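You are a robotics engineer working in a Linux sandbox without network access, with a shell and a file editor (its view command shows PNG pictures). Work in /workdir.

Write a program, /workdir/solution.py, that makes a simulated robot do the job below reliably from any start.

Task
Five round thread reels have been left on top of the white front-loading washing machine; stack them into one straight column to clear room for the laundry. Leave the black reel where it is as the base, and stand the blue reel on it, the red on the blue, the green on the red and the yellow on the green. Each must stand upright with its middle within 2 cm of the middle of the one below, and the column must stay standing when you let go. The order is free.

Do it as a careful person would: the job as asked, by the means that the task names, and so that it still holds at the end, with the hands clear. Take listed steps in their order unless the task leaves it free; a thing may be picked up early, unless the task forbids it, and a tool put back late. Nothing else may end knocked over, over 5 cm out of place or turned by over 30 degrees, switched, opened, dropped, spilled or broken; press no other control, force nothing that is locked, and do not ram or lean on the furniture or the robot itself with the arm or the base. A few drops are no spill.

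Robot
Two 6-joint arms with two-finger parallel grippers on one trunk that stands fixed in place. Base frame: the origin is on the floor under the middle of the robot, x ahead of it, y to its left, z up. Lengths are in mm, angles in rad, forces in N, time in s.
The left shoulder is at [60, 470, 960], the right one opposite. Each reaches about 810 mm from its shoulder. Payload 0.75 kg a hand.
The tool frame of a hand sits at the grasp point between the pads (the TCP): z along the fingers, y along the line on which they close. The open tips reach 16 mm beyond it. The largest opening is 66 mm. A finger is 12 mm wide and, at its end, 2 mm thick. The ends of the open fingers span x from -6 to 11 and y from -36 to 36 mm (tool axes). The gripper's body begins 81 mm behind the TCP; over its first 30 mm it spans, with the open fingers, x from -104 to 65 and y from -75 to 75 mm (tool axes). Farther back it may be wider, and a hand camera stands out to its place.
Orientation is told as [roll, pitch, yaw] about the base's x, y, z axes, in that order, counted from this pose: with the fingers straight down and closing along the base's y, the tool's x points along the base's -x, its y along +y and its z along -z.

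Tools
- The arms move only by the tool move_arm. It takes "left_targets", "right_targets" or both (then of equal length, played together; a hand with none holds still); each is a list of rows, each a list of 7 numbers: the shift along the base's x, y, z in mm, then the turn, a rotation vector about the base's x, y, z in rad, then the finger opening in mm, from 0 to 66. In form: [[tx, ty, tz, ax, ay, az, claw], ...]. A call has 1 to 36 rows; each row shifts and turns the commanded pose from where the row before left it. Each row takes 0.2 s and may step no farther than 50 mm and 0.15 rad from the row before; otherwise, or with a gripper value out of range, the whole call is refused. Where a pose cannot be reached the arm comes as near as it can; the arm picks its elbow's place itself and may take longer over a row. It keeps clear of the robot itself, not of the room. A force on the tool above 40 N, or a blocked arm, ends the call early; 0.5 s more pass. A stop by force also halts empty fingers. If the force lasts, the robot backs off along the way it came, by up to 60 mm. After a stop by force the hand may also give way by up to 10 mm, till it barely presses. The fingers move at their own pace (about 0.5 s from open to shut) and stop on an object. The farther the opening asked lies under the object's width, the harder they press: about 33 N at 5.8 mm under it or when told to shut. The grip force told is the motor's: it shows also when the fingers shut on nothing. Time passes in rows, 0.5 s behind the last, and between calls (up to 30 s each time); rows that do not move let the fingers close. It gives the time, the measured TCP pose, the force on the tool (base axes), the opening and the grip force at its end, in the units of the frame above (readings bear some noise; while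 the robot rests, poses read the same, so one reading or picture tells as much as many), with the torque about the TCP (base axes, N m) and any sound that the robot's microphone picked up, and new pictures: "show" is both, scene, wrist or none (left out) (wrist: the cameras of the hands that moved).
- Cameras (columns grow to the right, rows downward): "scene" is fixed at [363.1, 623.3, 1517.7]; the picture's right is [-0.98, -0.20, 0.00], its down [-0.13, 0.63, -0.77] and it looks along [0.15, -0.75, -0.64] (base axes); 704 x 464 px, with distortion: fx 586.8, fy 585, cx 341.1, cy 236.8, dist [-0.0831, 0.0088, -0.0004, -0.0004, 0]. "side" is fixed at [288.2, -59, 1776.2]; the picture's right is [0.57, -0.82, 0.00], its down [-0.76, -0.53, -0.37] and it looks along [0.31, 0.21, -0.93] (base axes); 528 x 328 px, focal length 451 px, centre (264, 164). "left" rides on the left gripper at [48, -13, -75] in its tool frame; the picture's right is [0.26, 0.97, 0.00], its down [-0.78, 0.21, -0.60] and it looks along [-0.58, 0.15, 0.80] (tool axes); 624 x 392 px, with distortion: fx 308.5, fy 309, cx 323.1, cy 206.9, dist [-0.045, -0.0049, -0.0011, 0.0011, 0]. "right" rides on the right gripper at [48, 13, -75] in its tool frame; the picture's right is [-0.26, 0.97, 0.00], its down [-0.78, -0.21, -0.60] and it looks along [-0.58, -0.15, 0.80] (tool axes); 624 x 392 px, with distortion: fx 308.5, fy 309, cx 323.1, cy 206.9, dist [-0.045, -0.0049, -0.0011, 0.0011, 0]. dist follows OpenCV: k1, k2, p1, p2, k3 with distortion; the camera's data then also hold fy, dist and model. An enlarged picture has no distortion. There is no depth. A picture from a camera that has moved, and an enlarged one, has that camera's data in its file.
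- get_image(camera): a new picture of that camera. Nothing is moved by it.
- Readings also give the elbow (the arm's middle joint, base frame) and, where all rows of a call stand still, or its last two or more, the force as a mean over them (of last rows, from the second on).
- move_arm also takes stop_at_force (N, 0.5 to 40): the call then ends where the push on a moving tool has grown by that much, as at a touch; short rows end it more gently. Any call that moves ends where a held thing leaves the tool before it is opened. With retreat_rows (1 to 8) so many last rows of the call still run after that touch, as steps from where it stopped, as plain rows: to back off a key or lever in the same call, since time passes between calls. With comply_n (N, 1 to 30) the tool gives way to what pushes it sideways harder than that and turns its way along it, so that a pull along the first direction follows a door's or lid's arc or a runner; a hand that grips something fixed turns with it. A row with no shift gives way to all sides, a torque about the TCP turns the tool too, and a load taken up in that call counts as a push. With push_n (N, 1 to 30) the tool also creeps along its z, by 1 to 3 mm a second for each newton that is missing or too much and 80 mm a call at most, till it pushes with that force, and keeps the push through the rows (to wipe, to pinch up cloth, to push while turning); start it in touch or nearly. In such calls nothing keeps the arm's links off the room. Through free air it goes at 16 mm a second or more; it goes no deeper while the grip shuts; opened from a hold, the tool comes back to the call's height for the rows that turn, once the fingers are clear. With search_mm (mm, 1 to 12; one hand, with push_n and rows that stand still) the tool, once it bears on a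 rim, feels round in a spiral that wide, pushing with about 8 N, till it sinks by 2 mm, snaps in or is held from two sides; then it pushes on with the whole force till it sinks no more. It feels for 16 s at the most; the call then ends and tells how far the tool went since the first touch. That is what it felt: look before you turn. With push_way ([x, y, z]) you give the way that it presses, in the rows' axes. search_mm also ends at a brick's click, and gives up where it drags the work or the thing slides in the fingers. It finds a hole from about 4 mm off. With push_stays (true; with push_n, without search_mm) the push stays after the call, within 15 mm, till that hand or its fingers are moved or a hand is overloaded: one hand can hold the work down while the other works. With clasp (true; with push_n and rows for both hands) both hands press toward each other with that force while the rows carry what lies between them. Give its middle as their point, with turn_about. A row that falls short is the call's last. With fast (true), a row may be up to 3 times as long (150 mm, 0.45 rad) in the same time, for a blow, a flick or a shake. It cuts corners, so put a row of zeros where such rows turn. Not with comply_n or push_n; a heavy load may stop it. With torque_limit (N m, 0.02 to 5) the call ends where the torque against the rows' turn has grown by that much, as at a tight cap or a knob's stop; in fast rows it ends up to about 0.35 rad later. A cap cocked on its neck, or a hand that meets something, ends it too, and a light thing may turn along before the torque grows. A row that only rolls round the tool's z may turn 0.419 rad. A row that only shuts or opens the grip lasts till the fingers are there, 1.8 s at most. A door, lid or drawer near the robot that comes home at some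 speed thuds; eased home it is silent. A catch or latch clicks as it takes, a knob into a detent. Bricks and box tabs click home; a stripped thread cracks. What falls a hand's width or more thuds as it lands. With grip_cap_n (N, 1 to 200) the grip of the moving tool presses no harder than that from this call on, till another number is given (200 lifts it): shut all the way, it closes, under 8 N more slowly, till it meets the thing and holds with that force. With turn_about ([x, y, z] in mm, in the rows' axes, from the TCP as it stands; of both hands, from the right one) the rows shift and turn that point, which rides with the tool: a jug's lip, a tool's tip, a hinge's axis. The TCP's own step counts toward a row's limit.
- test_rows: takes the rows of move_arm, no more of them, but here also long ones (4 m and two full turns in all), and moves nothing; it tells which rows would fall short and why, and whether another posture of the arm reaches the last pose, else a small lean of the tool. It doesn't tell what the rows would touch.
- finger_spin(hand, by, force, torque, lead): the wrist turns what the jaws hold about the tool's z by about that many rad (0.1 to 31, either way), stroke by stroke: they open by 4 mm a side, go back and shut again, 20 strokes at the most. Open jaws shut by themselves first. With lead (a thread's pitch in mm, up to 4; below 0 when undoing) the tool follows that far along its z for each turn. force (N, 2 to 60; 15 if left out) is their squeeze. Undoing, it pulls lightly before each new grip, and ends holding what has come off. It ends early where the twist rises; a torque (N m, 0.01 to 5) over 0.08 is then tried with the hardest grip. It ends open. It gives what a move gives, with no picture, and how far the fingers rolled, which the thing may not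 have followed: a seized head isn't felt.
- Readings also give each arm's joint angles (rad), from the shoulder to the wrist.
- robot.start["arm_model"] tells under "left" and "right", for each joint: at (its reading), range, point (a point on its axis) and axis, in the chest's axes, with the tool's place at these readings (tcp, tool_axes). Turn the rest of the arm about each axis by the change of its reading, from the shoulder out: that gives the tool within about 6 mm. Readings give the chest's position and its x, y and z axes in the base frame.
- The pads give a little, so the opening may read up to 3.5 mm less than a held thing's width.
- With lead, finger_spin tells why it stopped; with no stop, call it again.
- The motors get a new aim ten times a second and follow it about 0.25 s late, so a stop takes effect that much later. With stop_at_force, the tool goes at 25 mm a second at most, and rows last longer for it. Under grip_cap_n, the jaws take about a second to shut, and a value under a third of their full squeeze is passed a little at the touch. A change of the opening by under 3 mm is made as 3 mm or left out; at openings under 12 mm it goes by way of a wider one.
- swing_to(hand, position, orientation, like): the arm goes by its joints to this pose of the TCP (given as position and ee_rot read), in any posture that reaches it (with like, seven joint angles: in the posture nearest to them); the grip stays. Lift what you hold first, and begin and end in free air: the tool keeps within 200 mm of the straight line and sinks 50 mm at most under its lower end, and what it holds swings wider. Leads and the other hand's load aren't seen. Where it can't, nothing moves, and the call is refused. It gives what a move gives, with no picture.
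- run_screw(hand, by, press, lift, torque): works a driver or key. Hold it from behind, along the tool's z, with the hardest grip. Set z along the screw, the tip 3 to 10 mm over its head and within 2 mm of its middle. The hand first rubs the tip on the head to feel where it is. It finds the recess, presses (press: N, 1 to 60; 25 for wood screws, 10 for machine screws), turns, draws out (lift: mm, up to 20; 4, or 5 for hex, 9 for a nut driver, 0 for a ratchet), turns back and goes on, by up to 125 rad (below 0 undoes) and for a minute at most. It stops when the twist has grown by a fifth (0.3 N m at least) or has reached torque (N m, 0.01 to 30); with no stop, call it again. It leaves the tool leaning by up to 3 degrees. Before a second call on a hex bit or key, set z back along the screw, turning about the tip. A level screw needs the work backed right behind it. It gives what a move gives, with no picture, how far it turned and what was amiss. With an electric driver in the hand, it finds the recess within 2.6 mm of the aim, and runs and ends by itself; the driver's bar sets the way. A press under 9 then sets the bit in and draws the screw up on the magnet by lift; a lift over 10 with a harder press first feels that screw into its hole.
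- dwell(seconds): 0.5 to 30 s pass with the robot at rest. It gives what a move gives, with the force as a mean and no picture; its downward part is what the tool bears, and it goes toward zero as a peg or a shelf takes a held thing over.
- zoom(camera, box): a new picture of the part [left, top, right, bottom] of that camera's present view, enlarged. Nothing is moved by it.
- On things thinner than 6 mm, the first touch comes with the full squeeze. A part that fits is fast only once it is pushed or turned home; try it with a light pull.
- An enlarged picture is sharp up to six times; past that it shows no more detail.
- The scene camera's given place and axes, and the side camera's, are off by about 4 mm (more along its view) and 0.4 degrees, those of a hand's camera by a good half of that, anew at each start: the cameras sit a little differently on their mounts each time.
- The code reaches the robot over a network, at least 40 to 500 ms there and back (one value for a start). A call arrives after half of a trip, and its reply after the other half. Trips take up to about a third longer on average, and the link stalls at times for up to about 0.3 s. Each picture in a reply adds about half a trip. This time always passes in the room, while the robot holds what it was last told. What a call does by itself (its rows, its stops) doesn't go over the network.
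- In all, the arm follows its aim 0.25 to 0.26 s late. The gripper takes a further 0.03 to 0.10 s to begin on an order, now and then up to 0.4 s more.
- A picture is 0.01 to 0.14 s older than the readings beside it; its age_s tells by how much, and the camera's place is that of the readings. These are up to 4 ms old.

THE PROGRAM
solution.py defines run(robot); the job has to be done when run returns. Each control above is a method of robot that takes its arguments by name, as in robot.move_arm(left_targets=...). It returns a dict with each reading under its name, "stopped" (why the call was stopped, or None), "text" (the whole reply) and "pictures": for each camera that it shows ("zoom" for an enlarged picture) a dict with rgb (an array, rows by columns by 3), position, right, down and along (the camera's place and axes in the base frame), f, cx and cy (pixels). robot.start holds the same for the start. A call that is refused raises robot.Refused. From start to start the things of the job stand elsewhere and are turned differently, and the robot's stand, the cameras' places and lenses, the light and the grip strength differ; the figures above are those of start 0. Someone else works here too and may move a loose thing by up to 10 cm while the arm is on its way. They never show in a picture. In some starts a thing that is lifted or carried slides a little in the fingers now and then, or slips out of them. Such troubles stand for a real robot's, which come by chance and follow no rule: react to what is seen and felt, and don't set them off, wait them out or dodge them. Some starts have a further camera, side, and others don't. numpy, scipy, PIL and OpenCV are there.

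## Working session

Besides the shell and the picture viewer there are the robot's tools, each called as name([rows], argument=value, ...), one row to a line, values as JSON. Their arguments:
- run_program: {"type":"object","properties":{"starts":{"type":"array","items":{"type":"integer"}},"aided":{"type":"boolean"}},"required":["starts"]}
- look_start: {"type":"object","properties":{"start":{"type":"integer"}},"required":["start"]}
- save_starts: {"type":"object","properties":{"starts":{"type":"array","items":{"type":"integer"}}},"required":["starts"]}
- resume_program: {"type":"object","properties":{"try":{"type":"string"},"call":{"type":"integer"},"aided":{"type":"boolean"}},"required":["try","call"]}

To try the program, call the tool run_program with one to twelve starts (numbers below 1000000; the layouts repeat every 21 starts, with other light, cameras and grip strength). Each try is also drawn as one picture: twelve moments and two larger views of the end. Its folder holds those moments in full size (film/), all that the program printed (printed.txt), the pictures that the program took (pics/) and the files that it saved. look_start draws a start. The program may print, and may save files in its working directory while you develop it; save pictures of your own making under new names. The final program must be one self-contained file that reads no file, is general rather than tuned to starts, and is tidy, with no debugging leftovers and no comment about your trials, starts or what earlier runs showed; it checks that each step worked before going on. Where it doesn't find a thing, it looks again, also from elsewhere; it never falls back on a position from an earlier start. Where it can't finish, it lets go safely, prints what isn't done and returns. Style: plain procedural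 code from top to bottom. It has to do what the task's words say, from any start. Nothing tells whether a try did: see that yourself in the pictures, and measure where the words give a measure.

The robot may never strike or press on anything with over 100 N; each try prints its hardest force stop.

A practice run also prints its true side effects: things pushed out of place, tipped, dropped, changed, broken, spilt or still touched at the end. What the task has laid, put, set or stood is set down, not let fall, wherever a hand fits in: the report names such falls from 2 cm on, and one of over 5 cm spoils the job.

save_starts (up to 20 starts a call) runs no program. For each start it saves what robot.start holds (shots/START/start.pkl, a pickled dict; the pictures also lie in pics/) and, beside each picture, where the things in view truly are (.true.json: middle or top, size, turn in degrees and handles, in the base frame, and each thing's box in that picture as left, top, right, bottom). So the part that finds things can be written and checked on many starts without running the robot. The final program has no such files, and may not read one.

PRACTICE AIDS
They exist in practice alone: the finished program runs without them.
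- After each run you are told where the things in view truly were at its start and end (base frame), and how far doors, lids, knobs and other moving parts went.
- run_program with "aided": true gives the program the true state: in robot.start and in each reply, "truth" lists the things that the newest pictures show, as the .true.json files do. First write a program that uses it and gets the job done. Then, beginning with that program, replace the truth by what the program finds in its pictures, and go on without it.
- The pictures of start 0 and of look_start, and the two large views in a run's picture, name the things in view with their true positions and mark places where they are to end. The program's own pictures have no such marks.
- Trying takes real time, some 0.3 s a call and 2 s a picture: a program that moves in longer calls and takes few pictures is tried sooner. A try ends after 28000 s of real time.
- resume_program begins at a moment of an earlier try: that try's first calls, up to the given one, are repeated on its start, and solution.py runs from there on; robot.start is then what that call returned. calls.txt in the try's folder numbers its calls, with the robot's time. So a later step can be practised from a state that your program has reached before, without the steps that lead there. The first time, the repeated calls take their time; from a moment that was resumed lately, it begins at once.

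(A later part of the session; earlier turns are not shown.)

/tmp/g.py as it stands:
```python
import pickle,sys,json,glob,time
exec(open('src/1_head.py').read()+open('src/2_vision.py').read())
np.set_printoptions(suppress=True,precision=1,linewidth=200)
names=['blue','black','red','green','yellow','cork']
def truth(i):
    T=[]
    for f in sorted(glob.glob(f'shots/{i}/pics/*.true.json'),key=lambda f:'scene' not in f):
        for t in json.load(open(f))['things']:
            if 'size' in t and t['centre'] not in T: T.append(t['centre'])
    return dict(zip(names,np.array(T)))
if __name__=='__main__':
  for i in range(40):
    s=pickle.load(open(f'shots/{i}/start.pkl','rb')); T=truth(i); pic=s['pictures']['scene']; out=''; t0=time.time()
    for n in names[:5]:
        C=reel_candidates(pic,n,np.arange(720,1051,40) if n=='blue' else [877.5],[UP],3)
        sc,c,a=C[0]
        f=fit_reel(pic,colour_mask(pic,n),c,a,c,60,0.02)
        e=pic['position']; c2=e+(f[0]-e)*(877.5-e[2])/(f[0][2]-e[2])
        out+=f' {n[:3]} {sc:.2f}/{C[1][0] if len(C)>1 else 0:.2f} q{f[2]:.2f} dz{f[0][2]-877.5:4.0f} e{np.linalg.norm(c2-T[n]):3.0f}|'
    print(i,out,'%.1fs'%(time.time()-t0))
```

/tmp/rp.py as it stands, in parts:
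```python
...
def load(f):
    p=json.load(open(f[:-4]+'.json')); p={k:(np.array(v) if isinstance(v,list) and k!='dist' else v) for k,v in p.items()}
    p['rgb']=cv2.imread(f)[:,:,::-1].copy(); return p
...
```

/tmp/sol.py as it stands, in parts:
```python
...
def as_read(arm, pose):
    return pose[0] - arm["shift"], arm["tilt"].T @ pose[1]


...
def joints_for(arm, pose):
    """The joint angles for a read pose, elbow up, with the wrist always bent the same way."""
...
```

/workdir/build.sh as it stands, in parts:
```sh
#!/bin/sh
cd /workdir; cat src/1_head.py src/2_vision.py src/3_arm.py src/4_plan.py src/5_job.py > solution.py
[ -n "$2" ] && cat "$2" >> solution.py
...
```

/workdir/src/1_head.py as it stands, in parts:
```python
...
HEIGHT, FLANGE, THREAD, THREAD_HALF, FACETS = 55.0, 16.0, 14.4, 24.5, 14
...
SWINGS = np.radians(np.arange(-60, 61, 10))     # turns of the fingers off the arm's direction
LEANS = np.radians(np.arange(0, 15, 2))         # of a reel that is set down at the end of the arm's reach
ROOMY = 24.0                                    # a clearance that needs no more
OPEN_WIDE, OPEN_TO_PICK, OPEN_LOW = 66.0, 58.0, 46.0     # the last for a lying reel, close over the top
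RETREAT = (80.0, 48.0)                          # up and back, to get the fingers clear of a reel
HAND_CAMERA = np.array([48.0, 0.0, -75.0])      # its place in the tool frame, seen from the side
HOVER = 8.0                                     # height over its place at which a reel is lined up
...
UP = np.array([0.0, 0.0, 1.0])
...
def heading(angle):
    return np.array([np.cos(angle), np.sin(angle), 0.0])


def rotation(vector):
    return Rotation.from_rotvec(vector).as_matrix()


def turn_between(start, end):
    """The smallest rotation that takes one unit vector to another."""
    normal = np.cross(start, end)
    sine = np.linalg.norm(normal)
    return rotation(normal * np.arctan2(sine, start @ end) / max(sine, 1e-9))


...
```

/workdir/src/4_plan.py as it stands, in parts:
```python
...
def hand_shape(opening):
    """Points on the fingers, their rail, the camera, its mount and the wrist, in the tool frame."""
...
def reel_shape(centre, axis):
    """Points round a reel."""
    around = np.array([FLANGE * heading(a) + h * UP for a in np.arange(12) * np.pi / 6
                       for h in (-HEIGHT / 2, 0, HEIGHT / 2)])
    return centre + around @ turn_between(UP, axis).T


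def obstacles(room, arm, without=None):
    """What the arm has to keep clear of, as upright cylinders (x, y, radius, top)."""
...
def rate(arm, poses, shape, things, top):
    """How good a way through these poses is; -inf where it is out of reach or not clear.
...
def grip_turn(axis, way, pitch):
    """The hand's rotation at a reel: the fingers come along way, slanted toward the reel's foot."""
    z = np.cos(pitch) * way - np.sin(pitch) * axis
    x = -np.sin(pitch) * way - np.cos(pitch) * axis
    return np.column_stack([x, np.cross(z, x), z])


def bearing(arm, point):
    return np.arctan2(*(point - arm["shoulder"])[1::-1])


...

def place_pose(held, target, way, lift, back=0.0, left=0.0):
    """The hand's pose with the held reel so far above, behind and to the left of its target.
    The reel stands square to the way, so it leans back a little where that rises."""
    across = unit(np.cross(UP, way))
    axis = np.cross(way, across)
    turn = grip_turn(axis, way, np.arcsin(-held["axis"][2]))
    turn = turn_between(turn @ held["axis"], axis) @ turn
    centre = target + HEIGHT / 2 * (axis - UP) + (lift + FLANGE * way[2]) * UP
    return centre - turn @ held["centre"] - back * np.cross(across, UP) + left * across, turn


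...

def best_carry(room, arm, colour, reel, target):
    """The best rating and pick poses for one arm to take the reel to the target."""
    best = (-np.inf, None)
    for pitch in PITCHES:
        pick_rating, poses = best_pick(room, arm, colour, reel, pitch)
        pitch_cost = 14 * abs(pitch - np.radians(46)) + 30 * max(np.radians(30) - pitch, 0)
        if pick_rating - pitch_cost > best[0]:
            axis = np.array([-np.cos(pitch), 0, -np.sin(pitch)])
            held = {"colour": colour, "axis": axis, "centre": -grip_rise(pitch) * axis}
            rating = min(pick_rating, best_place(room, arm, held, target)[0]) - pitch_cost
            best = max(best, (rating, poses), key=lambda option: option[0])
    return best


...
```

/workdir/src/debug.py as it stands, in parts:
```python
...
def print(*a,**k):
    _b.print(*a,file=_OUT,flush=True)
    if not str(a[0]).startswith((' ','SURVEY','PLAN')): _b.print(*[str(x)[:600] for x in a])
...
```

```bash
cd /workdir && cat runs/013_start20/printed.txt | head -60 | cut -c1-400; ls runs/013_start20/pics | sed -n '1,400p' | tr '\n' ' ' | cut -c1-6000; sed -n '355,370p' runs/013_start20/calls.txt | cut -c1-200
```

```text
!!! call 365 t 816.3 None ['heard: thud']
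looking with the hands for: yellow
no clear grasp reaches the blue reel
looking with the hands for: yellow
no clear grasp reaches the blue reel
looking with the hands for: yellow
no clear grasp reaches the blue reel
looking with the hands for: yellow
no clear grasp reaches the blue reel
looking with the hands for: yellow
no clear grasp reaches the blue reel
looking with the hands for: yellow
no clear grasp reaches the blue reel
looking with the hands for: yellow
no clear grasp reaches the blue reel
looking with the hands for: yellow
no clear grasp reaches the blue reel
looking with the hands for: yellow
no clear grasp reaches the blue reel
looking with the hands for: yellow
no clear grasp reaches the blue reel
looking with the hands for: yellow
no clear grasp reaches the blue reel
looking with the hands for: yellow
no clear grasp reaches the blue reel
looking with the hands for: yellow
no clear grasp reaches the blue reel
looking with the hands for: yellow
not done; these reels are not in the column: blue, red, green, yellow
000_left.json 000_left.png 000_right.json 000_right.png 000_scene.json 000_scene.png 000_side.json 000_side.png 003_scene.json 003_scene.png 004_zoom.json 004_zoom.png 005_zoom.json 005_zoom.png 006_zoom.json 006_zoom.png 007_zoom.json 007_zoom.png 008_zoom.json 008_zoom.png 009_scene.json 009_scene.png 010_zoom.json 010_zoom.png 011_zoom.json 011_zoom.png 012_zoom.json 012_zoom.png 013_zoom.json 013_zoom.png 014_zoom.json 014_zoom.png 018_left.json 018_left.png 020_left.json 020_left.png 021_scene.json 021_scene.png 023_left.json 023_left.png 024_scene.json 024_scene.png 026_left.json 026_left.png 029_left.json 029_left.png 034_left.json 034_left.png 037_left.json 037_left.png 041_left.json 041_left.png 064_scene.json 064_scene.png 065_zoom.json 065_zoom.png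 066_zoom.json 066_zoom.png 067_zoom.json 067_zoom.png 068_zoom.json 068_zoom.png 069_zoom.json 069_zoom.png 073_right.json 073_right.png 075_right.json 075_right.png 076_scene.json 076_scene.png 078_right.json 078_right.png 079_scene.json 079_scene.png 083_right.json 083_right.png 085_right.json 085_right.png 092_right.json 092_right.png 094_right.json 094_right.png 099_right.json 099_right.png 100_scene.json 100_scene.png 102_right.json 102_right.png 103_scene.json 103_scene.png 114_right.json 114_right.png 115_zoom.json 115_zoom.png 118_right.json 118_right.png 119_zoom.json 119_zoom.png 126_scene.json 126_scene.png 127_zoom.json 127_zoom.png 128_zoom.json 128_zoom.png 129_zoom.json 129_zoom.png 130_zoom.json 130_zoom.png 131_zoom.json 131_zoom.png 134_right.json 134_right.png 136_right.json 136_right.png 137_scene.json 137_scene.png 139_right.json 139_right.png 140_scene.json 140_scene.png 142_right.json 142_right.png 146_right.json 146_right.png 151_right.json 151_right.png 154_right.json 154_right.png 157_right.json 157_right.png 172_scene.json 172_scene.png 173_zoom.json 173_zoom.png 174_zoom.json 174_zoom.png 175_zoom.json 175_zoom.png 176_zoom.json 176_zoom.png 177_zoom.json 177_zoom.png 179_right.json 179_right.png 181_right.json 181_right.png 182_scene.json 182_scene.png 184_right.json 184_right.png 185_scene.json 185_scene.png 187_right.json 187_right.png 191_right.json 191_right.png 197_right.json 197_right.png 199_right.json 199_right.png 203_right.json 203_right.png 204_scene.json 204_scene.png 206_right.json 206_right.png 207_scene.json 207_scene.png 214_right.json 214_right.png 215_zoom.json 215_zoom.png 221_right.json 221_right.png 222_zoom.json 222_zoom.png 224_right.json 224_right.png 231_scene.json 231_scene.png 232_zoom.json 232_zoom.png 233_zoom.json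 233_zoom.png 234_zoom.json 234_zoom.png 235_zoom.json 235_zoom.png 236_zoom.json 236_zoom.png 238_left.json 238_left.png 240_left.json 240_left.png 241_scene.json 241_scene.png 243_left.json 243_left.png 244_scene.json 244_scene.png 247_left.json 247_left.png 250_left.json 250_left.png 256_left.json 256_left.png 258_left.json 258_left.png 261_left.json 261_left.png 274_scene.json 274_scene.png 275_zoom.json 275_zoom.png 276_zoom.json 276_zoom.png 277_zoom.json 277_zoom.png 278_zoom.json 278_zoom.png 279_zoom.json 279_zoom.png 281_right.json 281_right.png 283_right.json 283_right.png 284_scene.json 284_scene.png 286_right.json 286_right.png 287_scene.json 287_scene.png 290_right.json 290_right.png 293_right.json 293_right.png 299_right.json 299_right.png 301_right.json 301_right.png 303_right.json 303_right.png 304_scene.json 304_scene.png 308_right.json 308_right.png 309_scene.json 309_scene.png 320_right.json 320_right.png 321_zoom.json 321_zoom.png 327_right.json 327_right.png 328_zoom.json 328_zoom.png 330_right.json 330_right.png 332_right.json 332_right.png 334_right.json 334_right.png 340_scene.json 340_scene.png 341_zoom.json 341_zoom.png 342_zoom.json 342_zoom.png 343_zoom.json 343_zoom.png 344_zoom.json 344_zoom.png 345_zoom.json 345_zoom.png 347_right.json 347_right.png 352_right.json 352_right.png 353_scene.json 353_scene.png 355_right.json 355_right.png 356_scene.json 356_scene.png 358_right.json 358_right.png 363_right.json 363_right.png 368_right.json 368_right.png 374_right.json 374_right.png 377_right.json 377_right.png 379_right.json 379_right.png 380_scene.json 380_scene.png 382_right.json 382_right.png 383_scene.json 383_scene.png 390_right.json 390_right.png 391_zoom.json 391_zoom.png 393_right.json 393_right.png 394_zoom.json 394_zoom.png 396_right.json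 396_right.png 398_right.json 398_right.png 405_scene.json 405_scene.png 406_zoom.json 406_zoom.png 407_zoom.json 407_zoom.png 408_zoom.json 408_zoom.png 409_zoom.json 409_zoom.png 410_zoom.json 410_zoom.png 411_zoom.json 411_zoom.png 412_zoom.json 412_zoom.png 413_zoom.json 413_zoom.png 414_side.json 414_side.png 415_zoom.json 415_zoom.png 416_zoom.json 416_zoom.png 417_zoom.json 417_zoom.png 418_zoom.json 418_zoom.png 419_left.json 419_left.png 420_left.json 420_left.png 421_scene.json 421_scene.png 422_zoom.json 422_zoom.png 423_zoom.json 423_zoom.png 424_zoom.json 424_zoom.png 425_zoom.json 425_zoom.png 426_zoom.json 426_zoom.png 427_zoom.json 427_zoom.png 428_zoom.json 428_zoom.png 429_zoom.json 429_zoom.png 430_side.json 430_side.png 431_zoom.json 431_zoom.png 432_zoom.json 432_zoom.png 433_zoom.json 433_zoom.png 434_zoom.json 434_zoom.png 435_left.json 435_left.png 436_left.json 436_left.png 437_scene.json 437_scene.png 438_zoom.json 438_zoom.png 439_zoom.json 439_zoom.png 440_zoom.json 440_zoom.png 441_zoom.json 441_zoom.png 442_zoom.json 442_zoom.png 443_zoom.json 443_zoom.png 444_zoom.json 444_zoom.png 445_zoom.json 445_zoom.png 446_side.json 446_side.png 447_zoom.json 447_zoom.png 
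355 800.3 s get_image
356 801.4 s zoom
357 804.4 s move_arm
358 804.8 s get_image
359 806.0 s zoom
360 808.9 s move_arm
361 809.3 s get_image
362 812.5 s move_arm
363 812.9 s get_image
364 814.9 s move_arm
365 816.3 s move_arm
366 821.0 s move_arm
367 826.5 s move_arm
368 827.6 s swing_to
369 828.0 s get_image
370 829.3 s zoom
```

```bash
cd /workdir && cat /tmp/q.py; cat /tmp/p.py; cat /tmp/c.py; nproc
```

```text
exec(open('/tmp/g.py').read().split("if __name__")[0])
exec(open('/tmp/sol.py').read())
s=pickle.load(open('shots/20/start.pkl','rb')); T=truth(20)
arms=[new_arm(s,n) for n in ('left','right')]
arms[0]['shift']=np.array([-.6,-9.9,6]); arms[0]['tilt']=rotation(np.radians([1,-1.7,0]))
arms[1]['shift']=np.array([-.8,1,7]); arms[1]['tilt']=rotation(np.radians([6,.5,0]))
R={'black': [642.0, -32.9, 881.8], 'blue': [645.9, -31.1, 936.8], 'red': [645.5, -30.0, 991.8], 'green': [648.9, -30.5, 1046.8], 'yellow': [689.7, -83.4, 881.8]}
room={'arms':arms,'top':854.3,'reels':{n:(np.array(R[n]),UP) for n in ORDER},'base':np.array(R['black']),'corks':[(T['cork'],18)],'ground':Delaunay([T[n][:2] for n in ORDER])}
target=place_in_column(room,4); a=arms[1]
for pitch in PITCHES:
    axis = np.array([-np.cos(pitch), 0, -np.sin(pitch)])
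    held = {"colour": 'yellow', "axis": axis, "centre": -grip_rise(pitch) * axis}
    r,w=best_place(room,a,held,target)
    print(np.degrees(pitch),'pick',best_pick(room,a,'yellow',room['reels']['yellow'],pitch)[0],'place',r,w if w is None else np.degrees([w[2],np.arctan2(w[1],w[0])-bearing(a,target)]),[round(best_pick(room,a,'yellow',(sp,UP),pitch)[0],1) for sp in free_spots(room,'yellow')])
    w=heading(bearing(a,target))
    print('     ',[joints_for(a,as_read(a,p))[[2,4]].round(2).tolist() for p in place_poses(a,held,target,w)])
print(free_spots(room,'yellow'))
print(plan_next(room,4))
exec(open('/tmp/g.py').read().split("if __name__")[0])
exec(open('/tmp/sol.py').read())
mode=sys.argv[1]
for i in [int(a) for a in sys.argv[2:]] or range(21):
    rng=np.random.default_rng(i); seed=i; i%=21
    s=pickle.load(open(f'shots/{i}/start.pkl','rb')); T=truth(i)
    arms=[new_arm(s,n) for n in ('left','right')]
    room={'arms':arms,'top':850,'reels':{n:(T[n]+[0,0,.5],UP) for n in ORDER},'base':T['black']+[0,0,.5],'corks':[(T['cork'],18)],'ground':Delaunay([T[n][:2] for n in ORDER])}
    out='';t0=time.time()
    if mode!='plain':
        for a in arms: a['shift']=rng.normal(size=3)*6; a['tilt']=rotation(np.radians(rng.normal(size=3)*[3.5,2,0]))
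    if mode=='moved':
        c=ORDER[rng.integers(1,5)]
        while True:
            p=room['reels'][c][0]+rng.uniform(40,100)*heading(rng.uniform(0,7))
            if 470<p[0]<720 and all(np.linalg.norm((p-T[n])[:2])>45 for n in T if n!=c): break
        room['reels'][c]=(p,UP); out='[%s %s]'%(c,p[:2].round())
    lv=1
    for k in range(12):
        try: r,poses,arm,c,spot=plan_next(room,lv)
        except Setback as e: out+=' FAIL '+str(e); break
        z=poses[-1][1][:,2]
        out+=' %s:%s p%.0f s%.0f r%.0f%s'%(c[0],arm['name'][0],np.degrees(np.arcsin(-z[2])),np.degrees(np.arctan2(z[1],z[0])-bearing(arm,poses[-1][0])),r,' |' if spot is None else ' ->%s'%spot[:2])
        room['reels'][c]=(place_in_column(room,lv) if spot is None else spot,UP)
        lv+=spot is None
        if lv==5: break
    print(seed,out,'%.0fs'%(time.time()-t0),flush=True)
import sys,re,glob,json
exec(open('/tmp/sol.py').read())
np.set_printoptions(suppress=True,precision=1,linewidth=200)
def vec(s): return np.array([float(x) for x in s.replace(',',' ').split()])
def load(f):
    p=json.load(open(f[:-4]+'.json')); p={k:(np.array(v) if isinstance(v,list) and k!='dist' else v) for k,v in p.items()}
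    p['rgb']=cv2.imread(f)[:,:,::-1].copy(); return p
CAM={'left':(np.array([48,-13,-75.]),np.array([[0.26,0.97,0],[-0.78,0.21,-0.6],[-0.58,0.15,0.8]])),'right':(np.array([48,13,-75.]),np.array([[-0.26,0.97,0],[-0.78,-0.21,-0.6],[-0.58,-0.15,0.8]]))}
def tool(p,n):
    M=np.array([p['right'],p['down'],p['along']]).T@CAM[n][1]; U,_,V=np.linalg.svd(M); R=U@V
    return p['position']-R@CAM[n][0],R
def pairs(run):
    fs=[f for f in sorted(glob.glob(run+'/pics/*.png')) if '/000_' not in f]; kind=[f[:-4].split('_')[-1] for f in fs]
    P=[(fs[i-1],fs[i]) for i in range(1,len(fs)) if kind[i]=='scene' and kind[i-1] in('left','right') and (i+1==len(fs) or kind[i+1]!='zoom')]
    E=[];held=None;q=None
    for l in open(run+'/log.txt'):
        if l.startswith('SURVEY'): reels=eval(l[l.index('{'):l.index('}')+1]); held=None
        if l.startswith('PLAN'): col=l.split()[1]
        m=re.match(r'\s+move .* q \[(.*?)\]',l)
        if m: q=vec(m[1])
        m=re.match(r'   held .*\[(.*?)\] pitch (\S+) roll (\S+)',l)
        if m: pt,ro=np.radians([float(m[2]),float(m[3])]); held=(vec(m[1]),unit(np.array([-np.cos(pt),ro,-np.sin(pt)])))
        m=re.match(r'   reg (\w+) (14|12) True .* shift \[(.*?)\] tilt \[(.*?)\]',l)
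        if m: E.append(dict(base=m[1],reach=int(m[2]),shift=vec(m[3]),tilt=rotation(np.radians(vec(m[4]))),held=held,col=col,reels=reels,q=q))
    return [(e,p) for e,p in zip(E,P)] if len(E)==len(P) else print('mismatch',run,len(E),len(P)) or []
if __name__=='__main__':
  for run in sys.argv[1:]:
    print(run)
    for e,(hf,sf) in pairs(run):
        if e['held'] is None: continue
        n=hf[:-4].split('_')[-1]; h,s=load(hf),load(sf); p,R=tool(h,n); p=p+e['shift']; R=e['tilt']@R
        c,a=p+R@e['held'][0],R@e['held'][1]
        mask=colour_mask(s,e['col']); off=grid(np.arange(-30,31,1.5),np.arange(-30,31,1.5))@[s['right'],s['down']]
        sc=match_reels(s,mask,c+off,a); c0=(c+off)[sc.argmax()]
        c1,a1,q,v=fit_reel(s,mask,c0,a,c0,4,0.02)
        eye=s['position']; c2=eye+(c1-eye)*(c[2]-eye[2])/(c1[2]-eye[2])
        w=unit(R[:,2]*[1,1,0]); left=np.cross(UP,w); d=c2-c; sh=e['shift']
        print(' ',n[0],e['col'].ljust(6),e['reach'],'sc %.2f q %.2f'%(sc.max(),q),'hand shift rad %5.1f side %5.1f z %5.1f | scene says rad %5.1f side %5.1f'%(sh@w,sh@left,sh[2],(sh+d)@w,(sh+d)@left),'q',np.array2string(e['q'],precision=2))
2
```

```bash
cd /workdir && ls runs | tail -20 && cat > /tmp/t1.py <<'E'
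import sys,re,glob,json,numpy as np
np.set_printoptions(suppress=True,precision=1,linewidth=200)
def vec(s): return np.array([float(x) for x in s.replace(',',' ').split()])
O=["black","blue","red","green","yellow"]
for run in sys.argv[1:]:
    cam=json.load(open(run+'/pics/000_scene.json'))['position']; print(run,'scene at',np.round(cam))
    pend=None; sc=[]; foot=None
    for l in open(run+'/log.txt'):
        if l.startswith('SURVEY'):
            R=eval(l[l.index('{'):l.index('}')+1])
            if pend and foot and col in R:
                k=O.index(col); b=np.array(prev[O[k-1]][:2]); t=b+0.4*(np.array(prev['black'][:2])-b)
                w=t-np.array([60,470 if arm=='left' else -470]); w/=np.linalg.norm(w); s=np.array([-w[1],w[0]])
                d=np.array(R[col][:2])-t
                print('  ',col.ljust(6),arm[0],'p',pitch,'end-target xy',d,'rad/side %.1f %.1f'%(d@w,d@s),'| base moved',np.array(R[O[k-1]][:2])-b,'| foot',foot,'v',v,'| scene',sc[:2])
            prev=R; pend=None; sc=[]; foot=None
        if l.startswith('PLAN'): col,arm,pitch=l.split()[1],l.split()[2],l.split()[4]; pend='direct' in l
        m=re.match(r'   SCENE \w+ #\d+ q(\S+) v\S+ dshift \[(.*?)\]',l)
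        if m: sc.append((float(m[1]),vec(m[2])[:2].tolist()))
        m=re.match(r'   FOOT beside (\S+) gap (\S+) lean (\S+)',l)
        if m: foot=m.groups()
        m=re.match(r'   reg \w+ 7 (\w+) #\d+ q(\S+) v(\S+)',l)
        if m: v=m[3]
E
python3 /tmp/t1.py runs/013_start*
```

```text
011_start14
011_start20
011_start5
011_start7
012_start1
012_start11
012_start2
012_start20
012_start4
012_start6
012_start7
012_start9
013_start1
013_start12
013_start13
013_start15
013_start16
013_start17
013_start20
013_start6
runs/013_start1 scene at [ 842.  548. 1438.]
   blue   l p 45 end-target xy [ 2.3 -1.1] rad/side 2.5 0.5 | base moved [ 0.  -0.1] | foot ('1.5', '-0.5', '0.7') v 0.49 | scene [(0.52, [1.5, 0.4]), (0.53, [1.3, 0.8])]
   red    l p 40 end-target xy [1.3 0.1] rad/side 1.0 0.9 | base moved [0.3 0. ] | foot ('0.3', '0.3', '0.5') v 0.54 | scene [(0.59, [2.0, 1.7]), (0.64, [1.8, 0.9])]
   green  l p 30 end-target xy [ 1.2 -1.5] rad/side 1.9 -0.5 | base moved [-1.3  0.2] | foot ('1.3', '1.5', '1.5') v 0.42 | scene [(0.56, [5.2, 2.5]), (0.56, [3.4, 2.1])]
   yellow l p 30 end-target xy [2.5 0.4] rad/side 1.7 1.8 | base moved [-0.2 -1. ] | foot ('0.9', '0.7', '6.7') v 0.39 | scene [(0.52, [11.2, -0.8]), (0.3, [0.0, 0.0])]
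runs/013_start12 scene at [ 743. 1035. 1568.]
   blue   l p 45 end-target xy [0.1 2.5] rad/side -1.4 2.1 | base moved [-0.1  0. ] | foot ('1.0', '0.4', '0.2') v 0.55 | scene [(0.59, [1.4, 4.6]), (0.57, [1.5, 3.5])]
   red    l p 45 end-target xy [ 1.3 -0.8] rad/side 1.5 0.1 | base moved [0.1 0. ] | foot ('1.1', '0.2', '0.4') v 0.51 | scene [(0.38, [0.0, 0.0]), (0.38, [0.0, 0.0])]
   green  l p 40 end-target xy [3.2 2.7] rad/side 0.9 4.0 | base moved [0.  0.4] | foot ('2.4', '-0.2', '1.3') v 0.56 | scene [(0.44, [3.5, 2.9]), (0.44, [3.6, 2.3])]
   yellow l p 35 end-target xy [0.8 0.6] rad/side 0.3 1.0 | base moved [-0.1  0.1] | foot ('1.2', '-0.8', '0.4') v 0.52 | scene [(0.44, [0.7, 1.4]), (0.47, [0.4, 1.0])]
runs/013_start13 scene at [ 183.  310. 1646.]
   blue   r p 45 end-target xy [-2.1 -0.7] rad/side -2.1 0.6 | base moved [0. 0.] | foot ('0.6', '-0.4', '0.7') v 0.55 | scene [(0.57, [-2.9, 0.2]), (0.52, [-2.8, 0.0])]
   red    r p 55 end-target xy [-2.5 -1.2] rad/side -2.8 0.5 | base moved [0. 0.] | foot ('1.0', '-0.6', '0.8') v 0.66 | scene [(0.55, [-1.2, -0.6]), (0.6, [-1.4, -0.6])]
   green  r p 45 end-target xy [-0.1 -0.2] rad/side -0.2 -0.1 | base moved [-0.1  0.1] | foot ('2.3', '4.8', '0.3') v 0.36 | scene [(0.53, [-1.5, 0.1]), (0.54, [-1.5, -0.3])]
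   yellow r p 45 end-target xy [ 1.5 -0.4] rad/side 1.1 -1.2 | base moved [1.2 0.9] | foot ('2.0', '-0.1', '4.4') v 0.36 | scene [(0.58, [-0.3, 1.9]), (0.58, [-0.3, 2.3])]
runs/013_start15 scene at [ 570. -814. 1842.]
   blue   r p 45 end-target xy [-1.7 -1.3] rad/side -2.1 -0.2 | base moved [0.1 0.1] | foot ('0.9', '0.4', '0.3') v 0.57 | scene [(0.43, [-0.5, 0.9]), (0.45, [-0.9, -0.0])]
   red    r p 45 end-target xy [-0.5  0.8] rad/side 0.0 1.0 | base moved [ 0.  -0.1] | foot ('2.0', '-0.4', '1.1') v 0.55 | scene [(0.04, [0.0, 0.0]), (0.04, [0.0, 0.0])]
   green  r p 40 end-target xy [2.5 0. ] rad/side 2.1 -1.3 | base moved [-0.6  0.2] | foot ('2.5', '0.6', '0.6') v 0.44 | scene [(0.0, [0.0, 0.0]), (0.0, [0.0, 0.0])]
   yellow r p 30 end-target xy [0.1 0.9] rad/side 0.6 0.7 | base moved [-1.9  2.6] | foot ('1.8', '0.3', '0.4') v 0.38 | scene [(0.17, [0.0, 0.0]), (0.2, [0.0, 0.0])]
runs/013_start16 scene at [ 545. -551. 1551.]
   blue   r p 45 end-target xy [-1.2  0.2] rad/side -0.9 0.9 | base moved [0. 0.] | foot ('1.0', '-0.7', '0.4') v 0.54 | scene [(0.45, [-1.4, 0.1]), (0.45, [-1.5, 0.2])]
   red    r p 45 end-target xy [-0.9 -1.1] rad/side -1.4 -0.4 | base moved [-0.1  0. ] | foot ('0.6', '0.7', '0.2') v 0.50 | scene [(0.0, [0.0, 0.0]), (0.0, [0.0, 0.0])]
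   green  r p 40 end-target xy [ 3.2 -2.5] rad/side 1.1 -3.9 | base moved [0.3 0.1] | foot ('3.4', '-0.8', '0.4') v 0.49 | scene [(0.0, [0.0, 0.0]), (0.0, [0.0, 0.0])]
   yellow r p 45 end-target xy [-1.1 -1.6] rad/side -1.8 -0.7 | base moved [ 0.  -0.1] | foot ('0.7', '0.5', '0.9') v 0.52 | scene [(0.0, [0.0, 0.0]), (0.0, [0.0, 0.0])]
runs/013_start17 scene at [ 299. -490. 1588.]
   blue   l p 45 end-target xy [-2.9  0.6] rad/side -2.6 -1.4 | base moved [0.1 0. ] | foot ('3.2', '-0.8', '0.8') v 0.56 | scene [(0.41, [1.9, 4.9]), (0.42, [2.4, 4.1])]
   red    l p 40 end-target xy [-0.3  0.3] rad/side -0.4 0.1 | base moved [-0.2 -0.2] | foot ('1.4', '-0.1', '0.4') v 0.40 | scene [(0.64, [-1.0, -1.5]), (0.64, [-0.6, -1.1])]
   green  l p 40 end-target xy [-1.4 -2. ] rad/side 0.2 -2.5 | base moved [-0.2  0. ] | foot ('1.9', '-0.7', '2.4') v 0.51 | scene [(0.72, [0.3, -1.9]), (0.74, [0.2, -1.8])]
   yellow l p 35 end-target xy [-1.6 -0.7] rad/side -0.8 -1.6 | base moved [-1.4  0.1] | foot ('1.2', '-0.1', '2.3') v 0.41 | scene [(0.71, [-0.3, -2.4]), (0.73, [-0.0, -2.4])]
runs/013_start20 scene at [ 815. -526. 1416.]
   blue   r p 35 end-target xy [ 2.9 -0.6] rad/side 2.0 -2.2 | base moved [0.  0.1] | foot ('2.2', '-0.2', '1.1') v 0.48 | scene [(0.75, [3.0, -1.6]), (0.76, [0.8, -0.4])]
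   red    r p 35 end-target xy [2.  0.4] rad/side 1.9 -0.9 | base moved [0.9 0.9] | foot ('0.5', '-0.1', '0.8') v 0.43 | scene [(0.71, [1.8, -0.5]), (0.7, [1.2, 1.7])]
   green  r p 30 end-target xy [4.2 0.9] rad/side 3.9 -1.8 | base moved [0.8 0.7] | foot ('1.6', '0.1', '4.0') v 0.44 | scene [(0.7, [3.7, -0.5]), (0.73, [3.2, 0.0])]
   yellow r p 30 end-target xy [ 68.  270.3] rad/side 215.3 177.0 | base moved [171.5 124.6] | foot ('1.5', '1.0', '14.4') v 0.30 | scene [(0.72, [5.6, 0.4]), (0.71, [6.2, -1.8])]
runs/013_start6 scene at [ 747.  368. 1600.]
   blue   r p 35 end-target xy [1.  3.4] rad/side 3.0 2.0 | base moved [0.  0.5] | foot ('2.4', '0.4', '0.0') v 0.41 | scene [(0.68, [0.0, 0.3]), (0.68, [-0.2, 0.2])]
   red    r p 30 end-target xy [3.6 3.9] rad/side 5.2 0.6 | base moved [0.3 0.4] | foot ('2.9', '0.0', '0.3') v 0.40 | scene [(0.66, [2.0, 2.1]), (0.66, [1.8, 2.9])]
   green  l p 25 end-target xy [ 7.7 -1.3] rad/side 6.7 4.1 | base moved [ 0.4 -0.7] | foot ('3.7', '0.9', '1.7') v 0.33 | scene [(0.62, [5.6, 1.1]), (0.64, [4.8, 1.7])]
   yellow r p 30 end-target xy [4.1 5.2] rad/side 6.5 1.4 | base moved [0.8 1.5] | foot ('0.2', '0.3', '3.2') v 0.46 | scene [(0.73, [1.8, 3.2]), (0.71, [2.5, 3.6])]
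```

```bash
cd /workdir && awk '/PLAN yellow/{p=1} p' runs/013_start1/log.txt | awk '/place way/{p=1} p' | cut -c1-200
```

```text
   place way: rate 18.1 swing -60 lean 0
      move r 2 by [-75.2  15.9   9.3] err [-0.6 -0.6 -2.3] [0.5 0.3 0.1] lag [  1.  -2. -22.  -7.   5.  -9.] q [ 0.47  0.65 -1.09  1.28  1.66] F 6 t 397.5
   held #93 q0.68 v1.00 [-2.   2.9  0.5] pitch 29.5 roll 0.9 open 29.8
      move r 1 by [ 22.9  -7.8 -43.4] err [-2.8 -4.  -3.7] [-0.8  0.6 -0.3] lag [ -1.  -2. -29.  -9.  -0.  -2.] q [ 0.39  0.66 -1.13  1.22  1.72] F 25 t 401.8
      move r 1 by [2.8 4.  3.7] err [-2.4 -1.5 -4.9] [-0.   0.5 -0. ] lag [ -1.   0. -27.  -6.   5. -10.] q [ 0.39  0.65 -1.13  1.21  1.72] F 13 t 403.9
      move r 1 by [2.4 1.5 4.9] err [-1.7 -0.4 -4.8] [0.  0.4 0.1] lag [ -1.   5. -18.  -8.   0.  -8.] q [ 0.38  0.65 -1.13  1.21  1.72] F 17 t 406.1
      move r 1 by [1.7 0.4 4.8] err [-1.8 -0.3 -5.3] [ 0.1  0.5 -0. ] lag [ -1.   6. -16.  -5.   3.  -7.] q [ 0.38  0.64 -1.13  1.21  1.72] F 9 t 408.0
   held #94 q0.78 v1.00 [-0.7  2.4  0.5] pitch 31.4 roll 0.1 open 29.4
      move r 1 by [ 2.6  0.5 -5.5] err [-2.6 -0.5 -6.2] [-0.3  0.7  0. ] lag [ -2.   8. -16.  -9.  -4.  -1.] q [ 0.36  0.62 -1.09  1.21  1.68] F 24 t 410.9
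      move r 1 by [2.6 0.5 6.2] err [-0.9 -0.1 -3.7] [-0.2  0.2  0. ] lag [ -2.  43. -14.  -8.   4.  -6.] q [ 0.36  0.61 -1.09  1.21  1.69] F 27 t 412.2
      move r 1 by [0.9 0.1 3.7] err [-1.  -0.3 -3.8] [-0.1  0.4  0.1] lag [ -2.  45. -20.  -2.   6.  -7.] q [ 0.36  0.61 -1.09  1.21  1.68] F 10 t 413.5
      move r 1 by [1.  0.3 3.8] err [-1.  -0.2 -2.3] [-0.2  0.5  0. ] lag [ -0.  46. -22.  -9.   6.  -3.] q [ 0.36  0.61 -1.09  1.22  1.68] F 8 t 414.8
      move r 1 by [ 0.   0.  -2.5] err [-1.7 -1.5 -5.5] [-0.4  0.4  0.3] lag [ -0.   2. -24.  -6.   3.  -7.] q [ 0.36  0.63 -1.09  1.21  1.69] F 9 t 416.3
      move r 1 by [ 0.   0.  -2.5] err [0.3 0.2 1.4] [-0.   0.1  0. ] lag [  1.   2. -18. -11.   1.   1.] q [ 0.35  0.63 -1.09  1.21  1.69] F 12 t 417.8
      move r 1 by [ 0.   0.  -2.5] err [0.2 0.4 0.4] [ 0.2 -0.   0.2] lag [  0.  -1. -22. -11.   7.  -2.] q [ 0.35  0.63 -1.09  1.2   1.69] F 7 t 419.5
      move r 1 by [ 0.   0.  -2.5] err [0.8 0.9 1. ] [-0.  -0.2  0.1] lag [ -0.   2. -14.  -9.   6.   2.] q [ 0.35  0.63 -1.09  1.2   1.7 ] F 13 t 421.0
      move r 1 by [ 0.   0.  -2.5] err [0.1 0.  2.5] [-0.  -0.1 -0.1] lag [ -0.   1. -10.  -9.   1.   6.] q [ 0.34  0.62 -1.1   1.2   1.7 ] F 15 t 422.5
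      move r 1 by [ 0.   0.  -2.5] err [0.2 0.1 2.5] [ 0.1 -0.4 -0. ] lag [ -1.  -3. -13.  -4.   1.   1.] q [ 0.34  0.63 -1.1   1.2   1.71] F 10 t 424.0
      move r 1 by [-45.1  16.3  80. ] err [-1.3  0.9 -3.9] [-0.   0.5  0.3] lag [-1. 23. -8. -8.  1.  1.] q [ 0.49  0.66 -1.05  1.32  1.63] F 17 t 431.6
      move r 1 by [-230.   -51.9  118. ] err [0.5 0.1 0.2] [ 0.1 -0.  -0.1] lag [ 1. 23.  1. -1. -4. -1.] q [ 1.08  0.95 -0.    1.72  1.05] F 17 t 439.5
   confirm yellow #99 q0.17 v1.00 [495.  -93.  873.6] None
SURVEY top 857.6 {'black': [610.6, 64.2, 885.1], 'blue': [612.4, 63.2, 940.1], 'red': [612.0, 63.8, 995.1], 'green': [613.5, 62.3, 1050.1], 'yellow': [570.0, -45.0, 885.1]} [([486.0, -117.0, 873.0], 1
PLAN yellow left pitch 30 swing 10 direct rate 13.1 cpu 0.6
      move l 1 by [ 179.8 -177.6 -158.4] err [-0.6 -0.3 -0.4] [ 0.   0.1 -0.2] lag [ 0.  6. -5.  5. -5. -4.] q [ 0.77  0.93  0.31  0.81 -0.41] F 5 t 454.8
   reg yellow 45 True #100 q0.82 v1.00 dshift [ 4.7  6.1 -2.1] shift [ 5.8 18.4 11.7] tilt [-4.5 -1.1 -0.2]
      move l 1 by [-4.1 -5.8  2.5] err [ 2.5  1.8 -1. ] [ 0.  -0.2 -0. ] lag [ -6.  23. -13.   3.   3.  -8.] q [ 0.77  0.93  0.32  0.79 -0.43] F 5 t 456.7
      move l 1 by [-2.5 -1.8  1. ] err [-0.8 -1.3 -1. ] [-0.3  0.   0. ] lag [ -5.  24. -16.  -2.   9.  -2.] q [ 0.77  0.93  0.32  0.79 -0.44] F 5 t 458.0
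   reg yellow 14 True #101 q0.86 v1.00 dshift [-0.5 -0.2  0.2] shift [ 5.3 18.2 11.9] tilt [-4.4 -0.9 -0.2]
      move l 1 by [ 39.1 -25.2 -62.7] err [-0.3 -0.3  0.2] [-0.1  0.1 -0. ] lag [ 1.  6.  0.  6. -5. -3.] q [ 0.63  1.06  1.02  0.32 -1.11] F 6 t 463.5
   reg yellow 12 True #102 q0.85 v1.00 dshift [-5.8 -8.3 -3.1] shift [-0.6  9.9  8.9] tilt [-4.9 -0.6 -0.2]
      move l 1 by [ 34.4 -11.4 -17.2] err [-1.5  0.3 -3.5] [ 0.4  0.3 -0.3] lag [  0.   8.  -8.  15.  -4. -15.] q [ 0.49  0.86  0.81  0.34 -0.87] F 13 t 471.6
   reg yellow 8 True #103 q0.76 v1.00 dshift [ 2.9 -1.4  1.6] shift [ 2.3  8.5 10.5] tilt [-4.9 -0.7 -0.2]
      move l 1 by [ 16.3 -11.4 -10.6] err [-0.2  0.8 -3.4] [ 0.3  0.  -0.2] lag [ -1.   8. -10.   1.   0.  -4.] q [ 0.39  0.71  0.72  0.37 -0.77] F 10 t 477.6
      move l 1 by [ 0.2 -0.8  3.4] err [-0.5  1.7 -4. ] [0.2 0.6 0.2] lag [ -2.  42. -13.   4.  -2.  -5.] q [ 0.39  0.71  0.71  0.38 -0.77] F 11 t 478.9
      move l 1 by [ 0.5 -1.7  4. ] err [-0.1 -0.  -1.4] [-0.2  0.5 -0.1] lag [ -4.  43. -11.  23.  -4. -19.] q [ 0.39  0.7   0.7   0.38 -0.76] F 9 t 480.2
   reg yellow 6 True #104 q0.67 v1.00 dshift [ 1.6 -0.7  1.4] shift [ 3.9  7.8 11.9] tilt [-4.8 -0.7 -0.2]
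      move l 2 by [-48.4  33.8  64.9] err [ 2.6  1.4 -6.1] [0.4 0.1 0.3] lag [ -3.  35.   3. -12.  -5.  11.] q [ 0.7   1.07  0.85  0.36 -0.93] F 16 t 495.9
   held #105 q0.70 v1.00 [ 4.2 -1.1 -0.3] pitch 31.5 roll -1.0 open 29.1
   place way: rate 16.9 swing 0 lean 2
      move l 1 by [-65.5  68.9 208.1] err [ 0.6  0.  -6.8] [0.2 0.6 0. ] lag [ -1.  44. -20.   3.   7.   3.] q [ 1.08  0.93  0.26  0.96 -0.3 ] F 9 t 500.0
   held #106 q0.68 v1.00 [ 3.  -1.1 -1. ] pitch 33.5 roll -1.8 open 29.1
   reg green 40 True #107 q0.83 v1.00 dshift [-18.3  19.5  -6.9] shift [-14.3  27.3   5. ] tilt [-5.8 -4.2 -0.3]
      move l 1 by [ 88.8 -30.9 -34.8] err [-1.1 -0.4 -0.8] [-0.1  0.2 -0.1] lag [ 2.  5. -3.  6. -5. -1.] q [ 0.92  0.96  0.33  0.45 -0.36] F 5 t 504.4
   held #108 q0.71 v1.00 [ 3.8 -0.9  0.6] pitch 32.5 roll -1.8 open 29.1
   reg green 18 True #109 q0.88 v0.83 dshift [  5.  -13.    4.7] shift [-9.3 14.3  9.6] tilt [-5.1 -3.2 -0.3]
      move l 1 by [27.1  5.2 -4.3] err [-0.4  0.9 -7. ] [ 0.5  0.6 -0.1] lag [ -2.   7. -17.   8.  -4.  -7.] q [ 0.82  0.79  0.18  0.58 -0.2 ] F 26 t 511.2
      move l 1 by [ 0.4 -0.9  7. ] err [ 1.1  2.7 -6.6] [0.7 0.3 0.4] lag [ -3.  40. -23.  -6.   5.   2.] q [ 0.82  0.8   0.2   0.58 -0.21] F 7 t 512.5
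      move l 1 by [-1.1 -2.7  6.6] err [0.3 0.5 1.4] [-0.1  0.1  0.1] lag [ -4.  23. -18.   0.  -1.   1.] q [ 0.82  0.77  0.18  0.59 -0.21] F 16 t 513.8
   held #110 q0.64 v1.00 [ 3.6 -1.4 -0.8] pitch 33.7 roll -2.3 open 29.1
   reg green 10 True #111 q0.87 v0.71 dshift [2.8 0.7 2.9] shift [-6.5 15.  12.5] tilt [-4.9 -2.5 -0.3]
      move l 1 by [-1.8 -1.5 25.5] err [-1.  -0.1 -6.2] [ 0.5  0.5 -0. ] lag [  1.   7. -16.  -0.  -6.   1.] q [ 0.81  0.67  0.16  0.69 -0.18] F 29 t 518.0
      move l 1 by [1.  0.1 6.2] err [-0.8 -0.5 -5.4] [ 0.4  0.4 -0.1] lag [  2.  24. -18.  -1.  -0.   1.] q [ 0.81  0.67  0.15  0.69 -0.18] F 6 t 519.3
      move l 1 by [0.8 0.5 5.4] err [-0.4 -0.2 -3.7] [ 0.5  0.2 -0. ] lag [  4.  42. -23.  -2.  -0.  -1.] q [ 0.81  0.66  0.16  0.69 -0.17] F 11 t 520.6
      move l 1 by [47.8 27.4 -2.3] err [-0.7  0.2 -2.9] [ 0.3  0.3 -0.1] lag [ -0.   4. -13.   4.  -5.  -4.] q [ 0.7   0.5   0.02  0.74 -0.02] F 14 t 526.6
      move l 1 by [ 0.7 -0.2 -9.1] err [ 1.5  0.1 -4.7] [0.4 0.5 0.2] lag [ -1.  34.   9.   0. -14.  -0.] q [ 0.71  0.55  0.03  0.7  -0.02] F 25 t 528.9
      move l 1 by [-1.5 -0.1  4.7] err [ 1.4 -0.6 -9.1] [ 0.3  0.3 -0.1] lag [ -1.  30. -13.   1.   7.  -2.] q [ 0.71  0.57  0.02  0.68 -0.02] F 30 t 530.8
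      move l 1 by [-1.4  0.6  9.1] err [ 0.5  0.1 -8.2] [ 0.6  0.7 -0.1] lag [ -2.  48. -12.   6.  -4.  -6.] q [ 0.71  0.56  0.02  0.7  -0.02] F 11 t 532.3
      move l 1 by [-0.5 -0.1  8.2] err [ 0.5  0.  -2.9] [ 0.2  0.2 -0.1] lag [ -4.  52. -12.   9.  -7. -11.] q [ 0.71  0.56  0.02  0.69 -0.02] F 11 t 533.8
   held #113 q0.62 v1.00 [ 3.3 -1.3 -0.8] pitch 33.7 roll -2.0 open 29.1
   reg green 7 False #114 q0.30 v0.21 dshift [0. 0. 0.] shift [-6.5 15.  12.5] tilt [-4.9 -2.5 -0.3]
   SCENE yellow #115 q0.52 v1.00 dshift [11.2 -0.8  0. ] at [609.977, 65.395, 1112.483, -0.106, 0.082, 0.991]
   FOOT beside 11.8 gap 5.5 lean 7.7
      move l 1 by [-11.9   0.7   2.6] err [ 1.6  2.  -5.6] [0.4 0.6 0.4] lag [-3. 28. -4.  3. -9. -4.] q [ 0.77  0.66  0.05  0.65 -0.05] F 23 t 539.1
      move l 1 by [-1.6 -2.   5.6] err [ 0.6  0.4 -4.9] [ 0.2  0.4 -0.2] lag [ -4.  44. -12.   7.  -9.  -7.] q [ 0.77  0.66  0.04  0.65 -0.04] F 15 t 540.4
      move l 1 by [-0.6 -0.4  4.9] err [ 0.1 -0.  -3.8] [ 0.4  0.5 -0.1] lag [ -4.  49. -10.   5. -10.  -4.] q [ 0.77  0.66  0.04  0.66 -0.04] F 9 t 541.8
      move l 1 by [-0.1  0.   3.8] err [ 0.3 -0.4 -2.9] [ 0.   0.1 -0.1] lag [-1. 25. -5.  4.  0. -3.] q [ 0.77  0.66  0.04  0.64 -0.04] F 21 t 543.7
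   held #116 q0.65 v1.00 [ 3.7 -0.8 -0.8] pitch 34.4 roll -2.5 open 29.1
   reg green 7 True #117 q0.62 v0.33 dshift [-3.1 -0.3  0.3] shift [ 1.7 13.9 12.8] tilt [-4.9 -2.3 -0.3]
   (check only)
   SCENE yellow #118 q0.30 v1.00 dshift [0. 0. 0.] at [606.688, 65.033, 1112.093, -0.122, 0.085, 0.989]
   FOOT beside 2.4 gap 4.9 lean 8.5
      move l 1 by [ 0.   0.  -2.5] err [-0.2 -0.3 -2.8] [ 0.   0.1 -0. ] lag [ 0. 23. -8.  2.  1. -1.] q [ 0.77  0.68  0.04  0.63 -0.04] F 20 t 547.6
   held #119 q0.66 v1.00 [ 3.5 -0.4 -0.9] pitch 35.2 roll -2.7 open 29.1
   reg green 7 True #120 q0.62 v0.42 dshift [-2.4  0.9  0.9] shift [-0.7 14.8 13.7] tilt [-5.2 -2.1 -0.2]
   (check only)
   SCENE yellow #121 q0.17 v1.00 dshift [0. 0. 0.] at [604.374, 65.989, 1107.836, -0.13, 0.095, 0.987]
   FOOT beside 4.4 gap 0.5 lean 9.3
      move l 1 by [-3.7  2.8 10. ] err [  1.3  -0.4 -10.8] [0.7 0.9 0.1] lag [ -0.  53. -11.  -4.  -2.   4.] q [ 0.78  0.68  0.04  0.65 -0.04] F 9 t 550.8
      move l 1 by [ 7.4 -3.1  8. ] err [-1.4 -0.1 -3. ] [ 0.3  0.4 -0.1] lag [  1.   4. -12.   1.  -8.   0.] q [ 0.73  0.58  0.03  0.72 -0.03] F 9 t 554.1
      move l 1 by [1.4 0.1 3. ] err [-0.4 -1.  -5.5] [ 0.1  0.3 -0.2] lag [  1.   8. -16.   3.  -0.  -1.] q [ 0.72  0.58  0.03  0.71 -0.03] F 27 t 556.0
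      move l 1 by [0.4 1.  5.5] err [-0.6  0.1 -3.2] [ 0.2  0.6 -0.2] lag [ 0. 43. -8. 10. -7. -6.] q [ 0.72  0.57  0.02  0.73 -0.03] F 16 t 557.4
      move l 1 by [ 0.6 -0.1  3.2] err [ 0.6  0.6 -1.8] [ 0.1 -0.1 -0.1] lag [ -2.  22. -12.   2.   5.  -5.] q [ 0.73  0.57  0.03  0.71 -0.03] F 3 t 559.3
   held #122 q0.65 v1.00 [ 3.4 -0.8 -0.4] pitch 34.3 roll -2.5 open 29.1
   reg green 7 True #123 q0.77 v0.31 dshift [0.9 0.5 0.1] shift [ 0.2 15.3 13.9] tilt [-5.5 -1.8 -0.2]
   FOOT beside 1.3 gap 6.5 lean 7.1
      move l 1 by [ 0.   0.  -3.5] err [ 0.   0.  -2.2] [ 0.2  0.3 -0.1] lag [ -1.  26.   3.   4. -11.  -5.] q [ 0.73  0.59  0.02  0.7  -0.02] F 1 t 562.8
   held #125 q0.61 v1.00 [ 3.5 -1.  -0.7] pitch 34.7 roll -2.7 open 29.1
   reg green 7 True #126 q0.76 v0.39 dshift [-0.7  0.4  0.3] shift [-0.5 15.7 14.2] tilt [-5.7 -1.6 -0.2]
   FOOT beside 1.0 gap 1.2 lean 7.0
      move l 1 by [ 0.   0.  -2.5] err [0. 0. 2.] [-0.   0.  -0.1] lag [ -1.  24.   9.   4. -13.  -4.] q [ 0.73  0.59  0.02  0.7  -0.02] F 9 t 566.4
   held #128 q0.59 v1.00 [ 3.4 -0.8 -0.5] pitch 34.5 roll -2.7 open 29.1
   reg green 7 True #129 q0.76 v0.39 dshift [ 0.  -0.2 -0.1] shift [-0.5 15.6 14.1] tilt [-5.7 -1.5 -0.2]
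   FOOT beside 0.9 gap 0.7 lean 6.7
      move l 1 by [-38.4  28.9  80. ] err [ 0.8  0.1 -5.1] [0.3 0.5 0. ] lag [-1. 26. -6.  0. -6. -0.] q [ 0.9   0.63  0.02  0.85 -0.02] F 24 t 574.1
      move l 1 by [-269.7  100.8  -43.7] err [1.1 1.2 4.1] [-0.4 -0.  -0.2] lag [ -7.  22.  13.   5. -14.  -8.] q [ 1.26  1.   -0.01  1.85 -0.86] F 16 t 582.0
SURVEY top 857.6 {'black': [610.6, 64.2, 885.1], 'blue': [612.4, 63.0, 940.1], 'red': [611.9, 63.2, 995.1], 'green': [613.3, 61.3, 1050.1], 'yellow': [614.8, 63.5, 1105.1]} [([486.0, -117.0, 873.0], 1
done: the five reels stand in one column
```

```bash
cd /workdir && cp -r src exp/src_run013 && python3 - <<'E'
import re
def sub(f,a,b):
    s=open(f).read(); assert s.count(a)==1,(f,a,s.count(a)); open(f,'w').write(s.replace(a,b))
p=open('src/4_plan.py').read()
i=p.index('def place_pose('); j=p.index('def best_carry(')
p=p[:i]+'''def place_pose(arm, held, target, way, lift, back=0.0, left=0.0):
    """The hand's pose with the held reel so far above, behind and to the left of its target.
    Where the arm would have to stretch, the reel leans back, and keeps back a little as it will rock forward."""
    across = np.cross(UP, way)
    upright = grip_turn(UP, way, np.arcsin(-held["axis"][2]))
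    upright = turn_between(upright @ held["axis"], UP) @ upright
    for lean in LEANS:
        turn = rotation(-lean * across) @ upright
        foot = target + (lift + FLANGE * lean - HEIGHT / 2) * UP - (back + FLANGE * lean) * way + left * across
        pose = foot + turn @ (HEIGHT / 2 * held["axis"] - held["centre"]), turn
        if joints_for(arm, as_read(arm, pose))[2] > LEAST_BEND:
            break
    return pose


def place_poses(arm, held, target, way):
    """Three poses from which the hand's camera sees the reel below past the held one, and the way on to the target."""
    side = 1 if arm["name"] == "right" else -1
    last = [place_pose(arm, held, target, way, *step) for step in ((26, 22, 50 * side), (20,), (HOVER,))]
    turn = place_pose(arm, held, target, way, 0, 22)[1]
    pitch, camera = np.arcsin(-turn[2, 2]), turn @ (HAND_CAMERA - held["centre"])
    look_pitch = np.clip(pitch, np.radians(40), np.radians(50))
    position, turn = place_pose(arm, held, target, way, 46 + 220 * (look_pitch - np.radians(40)), 120, 95 * side)
    poses = [(position, rotation((look_pitch - np.arcsin(-turn[2, 2])) * np.cross(UP, way)) @ turn)]
    for back, beside in ((50, 62), (22, 50)):
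        lift = (back + np.hypot(*camera[:2])) * np.tan(pitch - 0.3) - camera[2] - HEIGHT / 2
        poses.append(place_pose(arm, held, target, way, np.clip(lift, -18, 30), back, beside * side))
    return poses + last


def best_place(room, arm, held, target):
    """The best rating and way of approach for standing the held reel at the target."""
    things = obstacles(room, arm, held["colour"])
    things = things[np.linalg.norm(things[:, :2] - target[:2], axis=1) > 20]
    shape = np.vstack([hand_shape(OPEN_TO_PICK), reel_shape(held["centre"], held["axis"])])
    best = (-np.inf, None)
    for swing in sorted(SWINGS, key=abs):
        way = heading(bearing(arm, target) + swing)
        lean = np.hypot(*(place_pose(arm, held, target, way, HOVER)[1] @ held["axis"])[:2])
        cost = 90 * lean + 3 * abs(swing)
        if lean < MOST_LEAN and ROOMY - cost > best[0]:
            poses = place_poses(arm, held, target, way)[0 if target[2] > room["top"] + HEIGHT else -2:]
            poses.insert(-1, place_pose(arm, held, target, way, *RETREAT))
            best = max(best, (rate(arm, poses, shape, things, room["top"]) - cost, way), key=lambda option: option[0])
    return best


'''+p[j:]
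open('src/4_plan.py','w').write(p)
sub('src/1_head.py','''LEANS = np.radians(np.arange(0, 15, 2))         # of a reel that is set down at the end of the arm's reach
''','''LEANS = np.radians(np.arange(21))               # of a reel that is held at the end of the arm's reach
MOST_LEAN, LEAST_BEND = np.radians(9), 0.38     # of a reel that is set down, and of the elbow then
''')
E
grep -n "place_pose\|leaning_way" src/5_job.py src/debug.py
```

```text
src/5_job.py:318:    travel(robot, room, arm, place_poses(arm, held, target, way)[0])
src/5_job.py:321:        way = leaning_way(arm, held, target, way)
src/5_job.py:322:        settle(robot, arm, place_poses(arm, held, target, way)[step], 3.0)
src/5_job.py:325:    way = leaning_way(arm, held, target, way)
src/5_job.py:326:    for pose in place_poses(arm, held, target, way)[3:]:
src/5_job.py:345:            settle(robot, arm, place_pose(held, target, way, HOVER), 1.2)
src/5_job.py:355:    travel(robot, room, arm, place_pose(held, spot, way, 70, 25))
src/5_job.py:358:        settle(robot, arm, place_pose(held, spot, way, lift), 2.0)
src/5_job.py:411:            arm["failed"].append(place_pose(held, target, way, HOVER))
```

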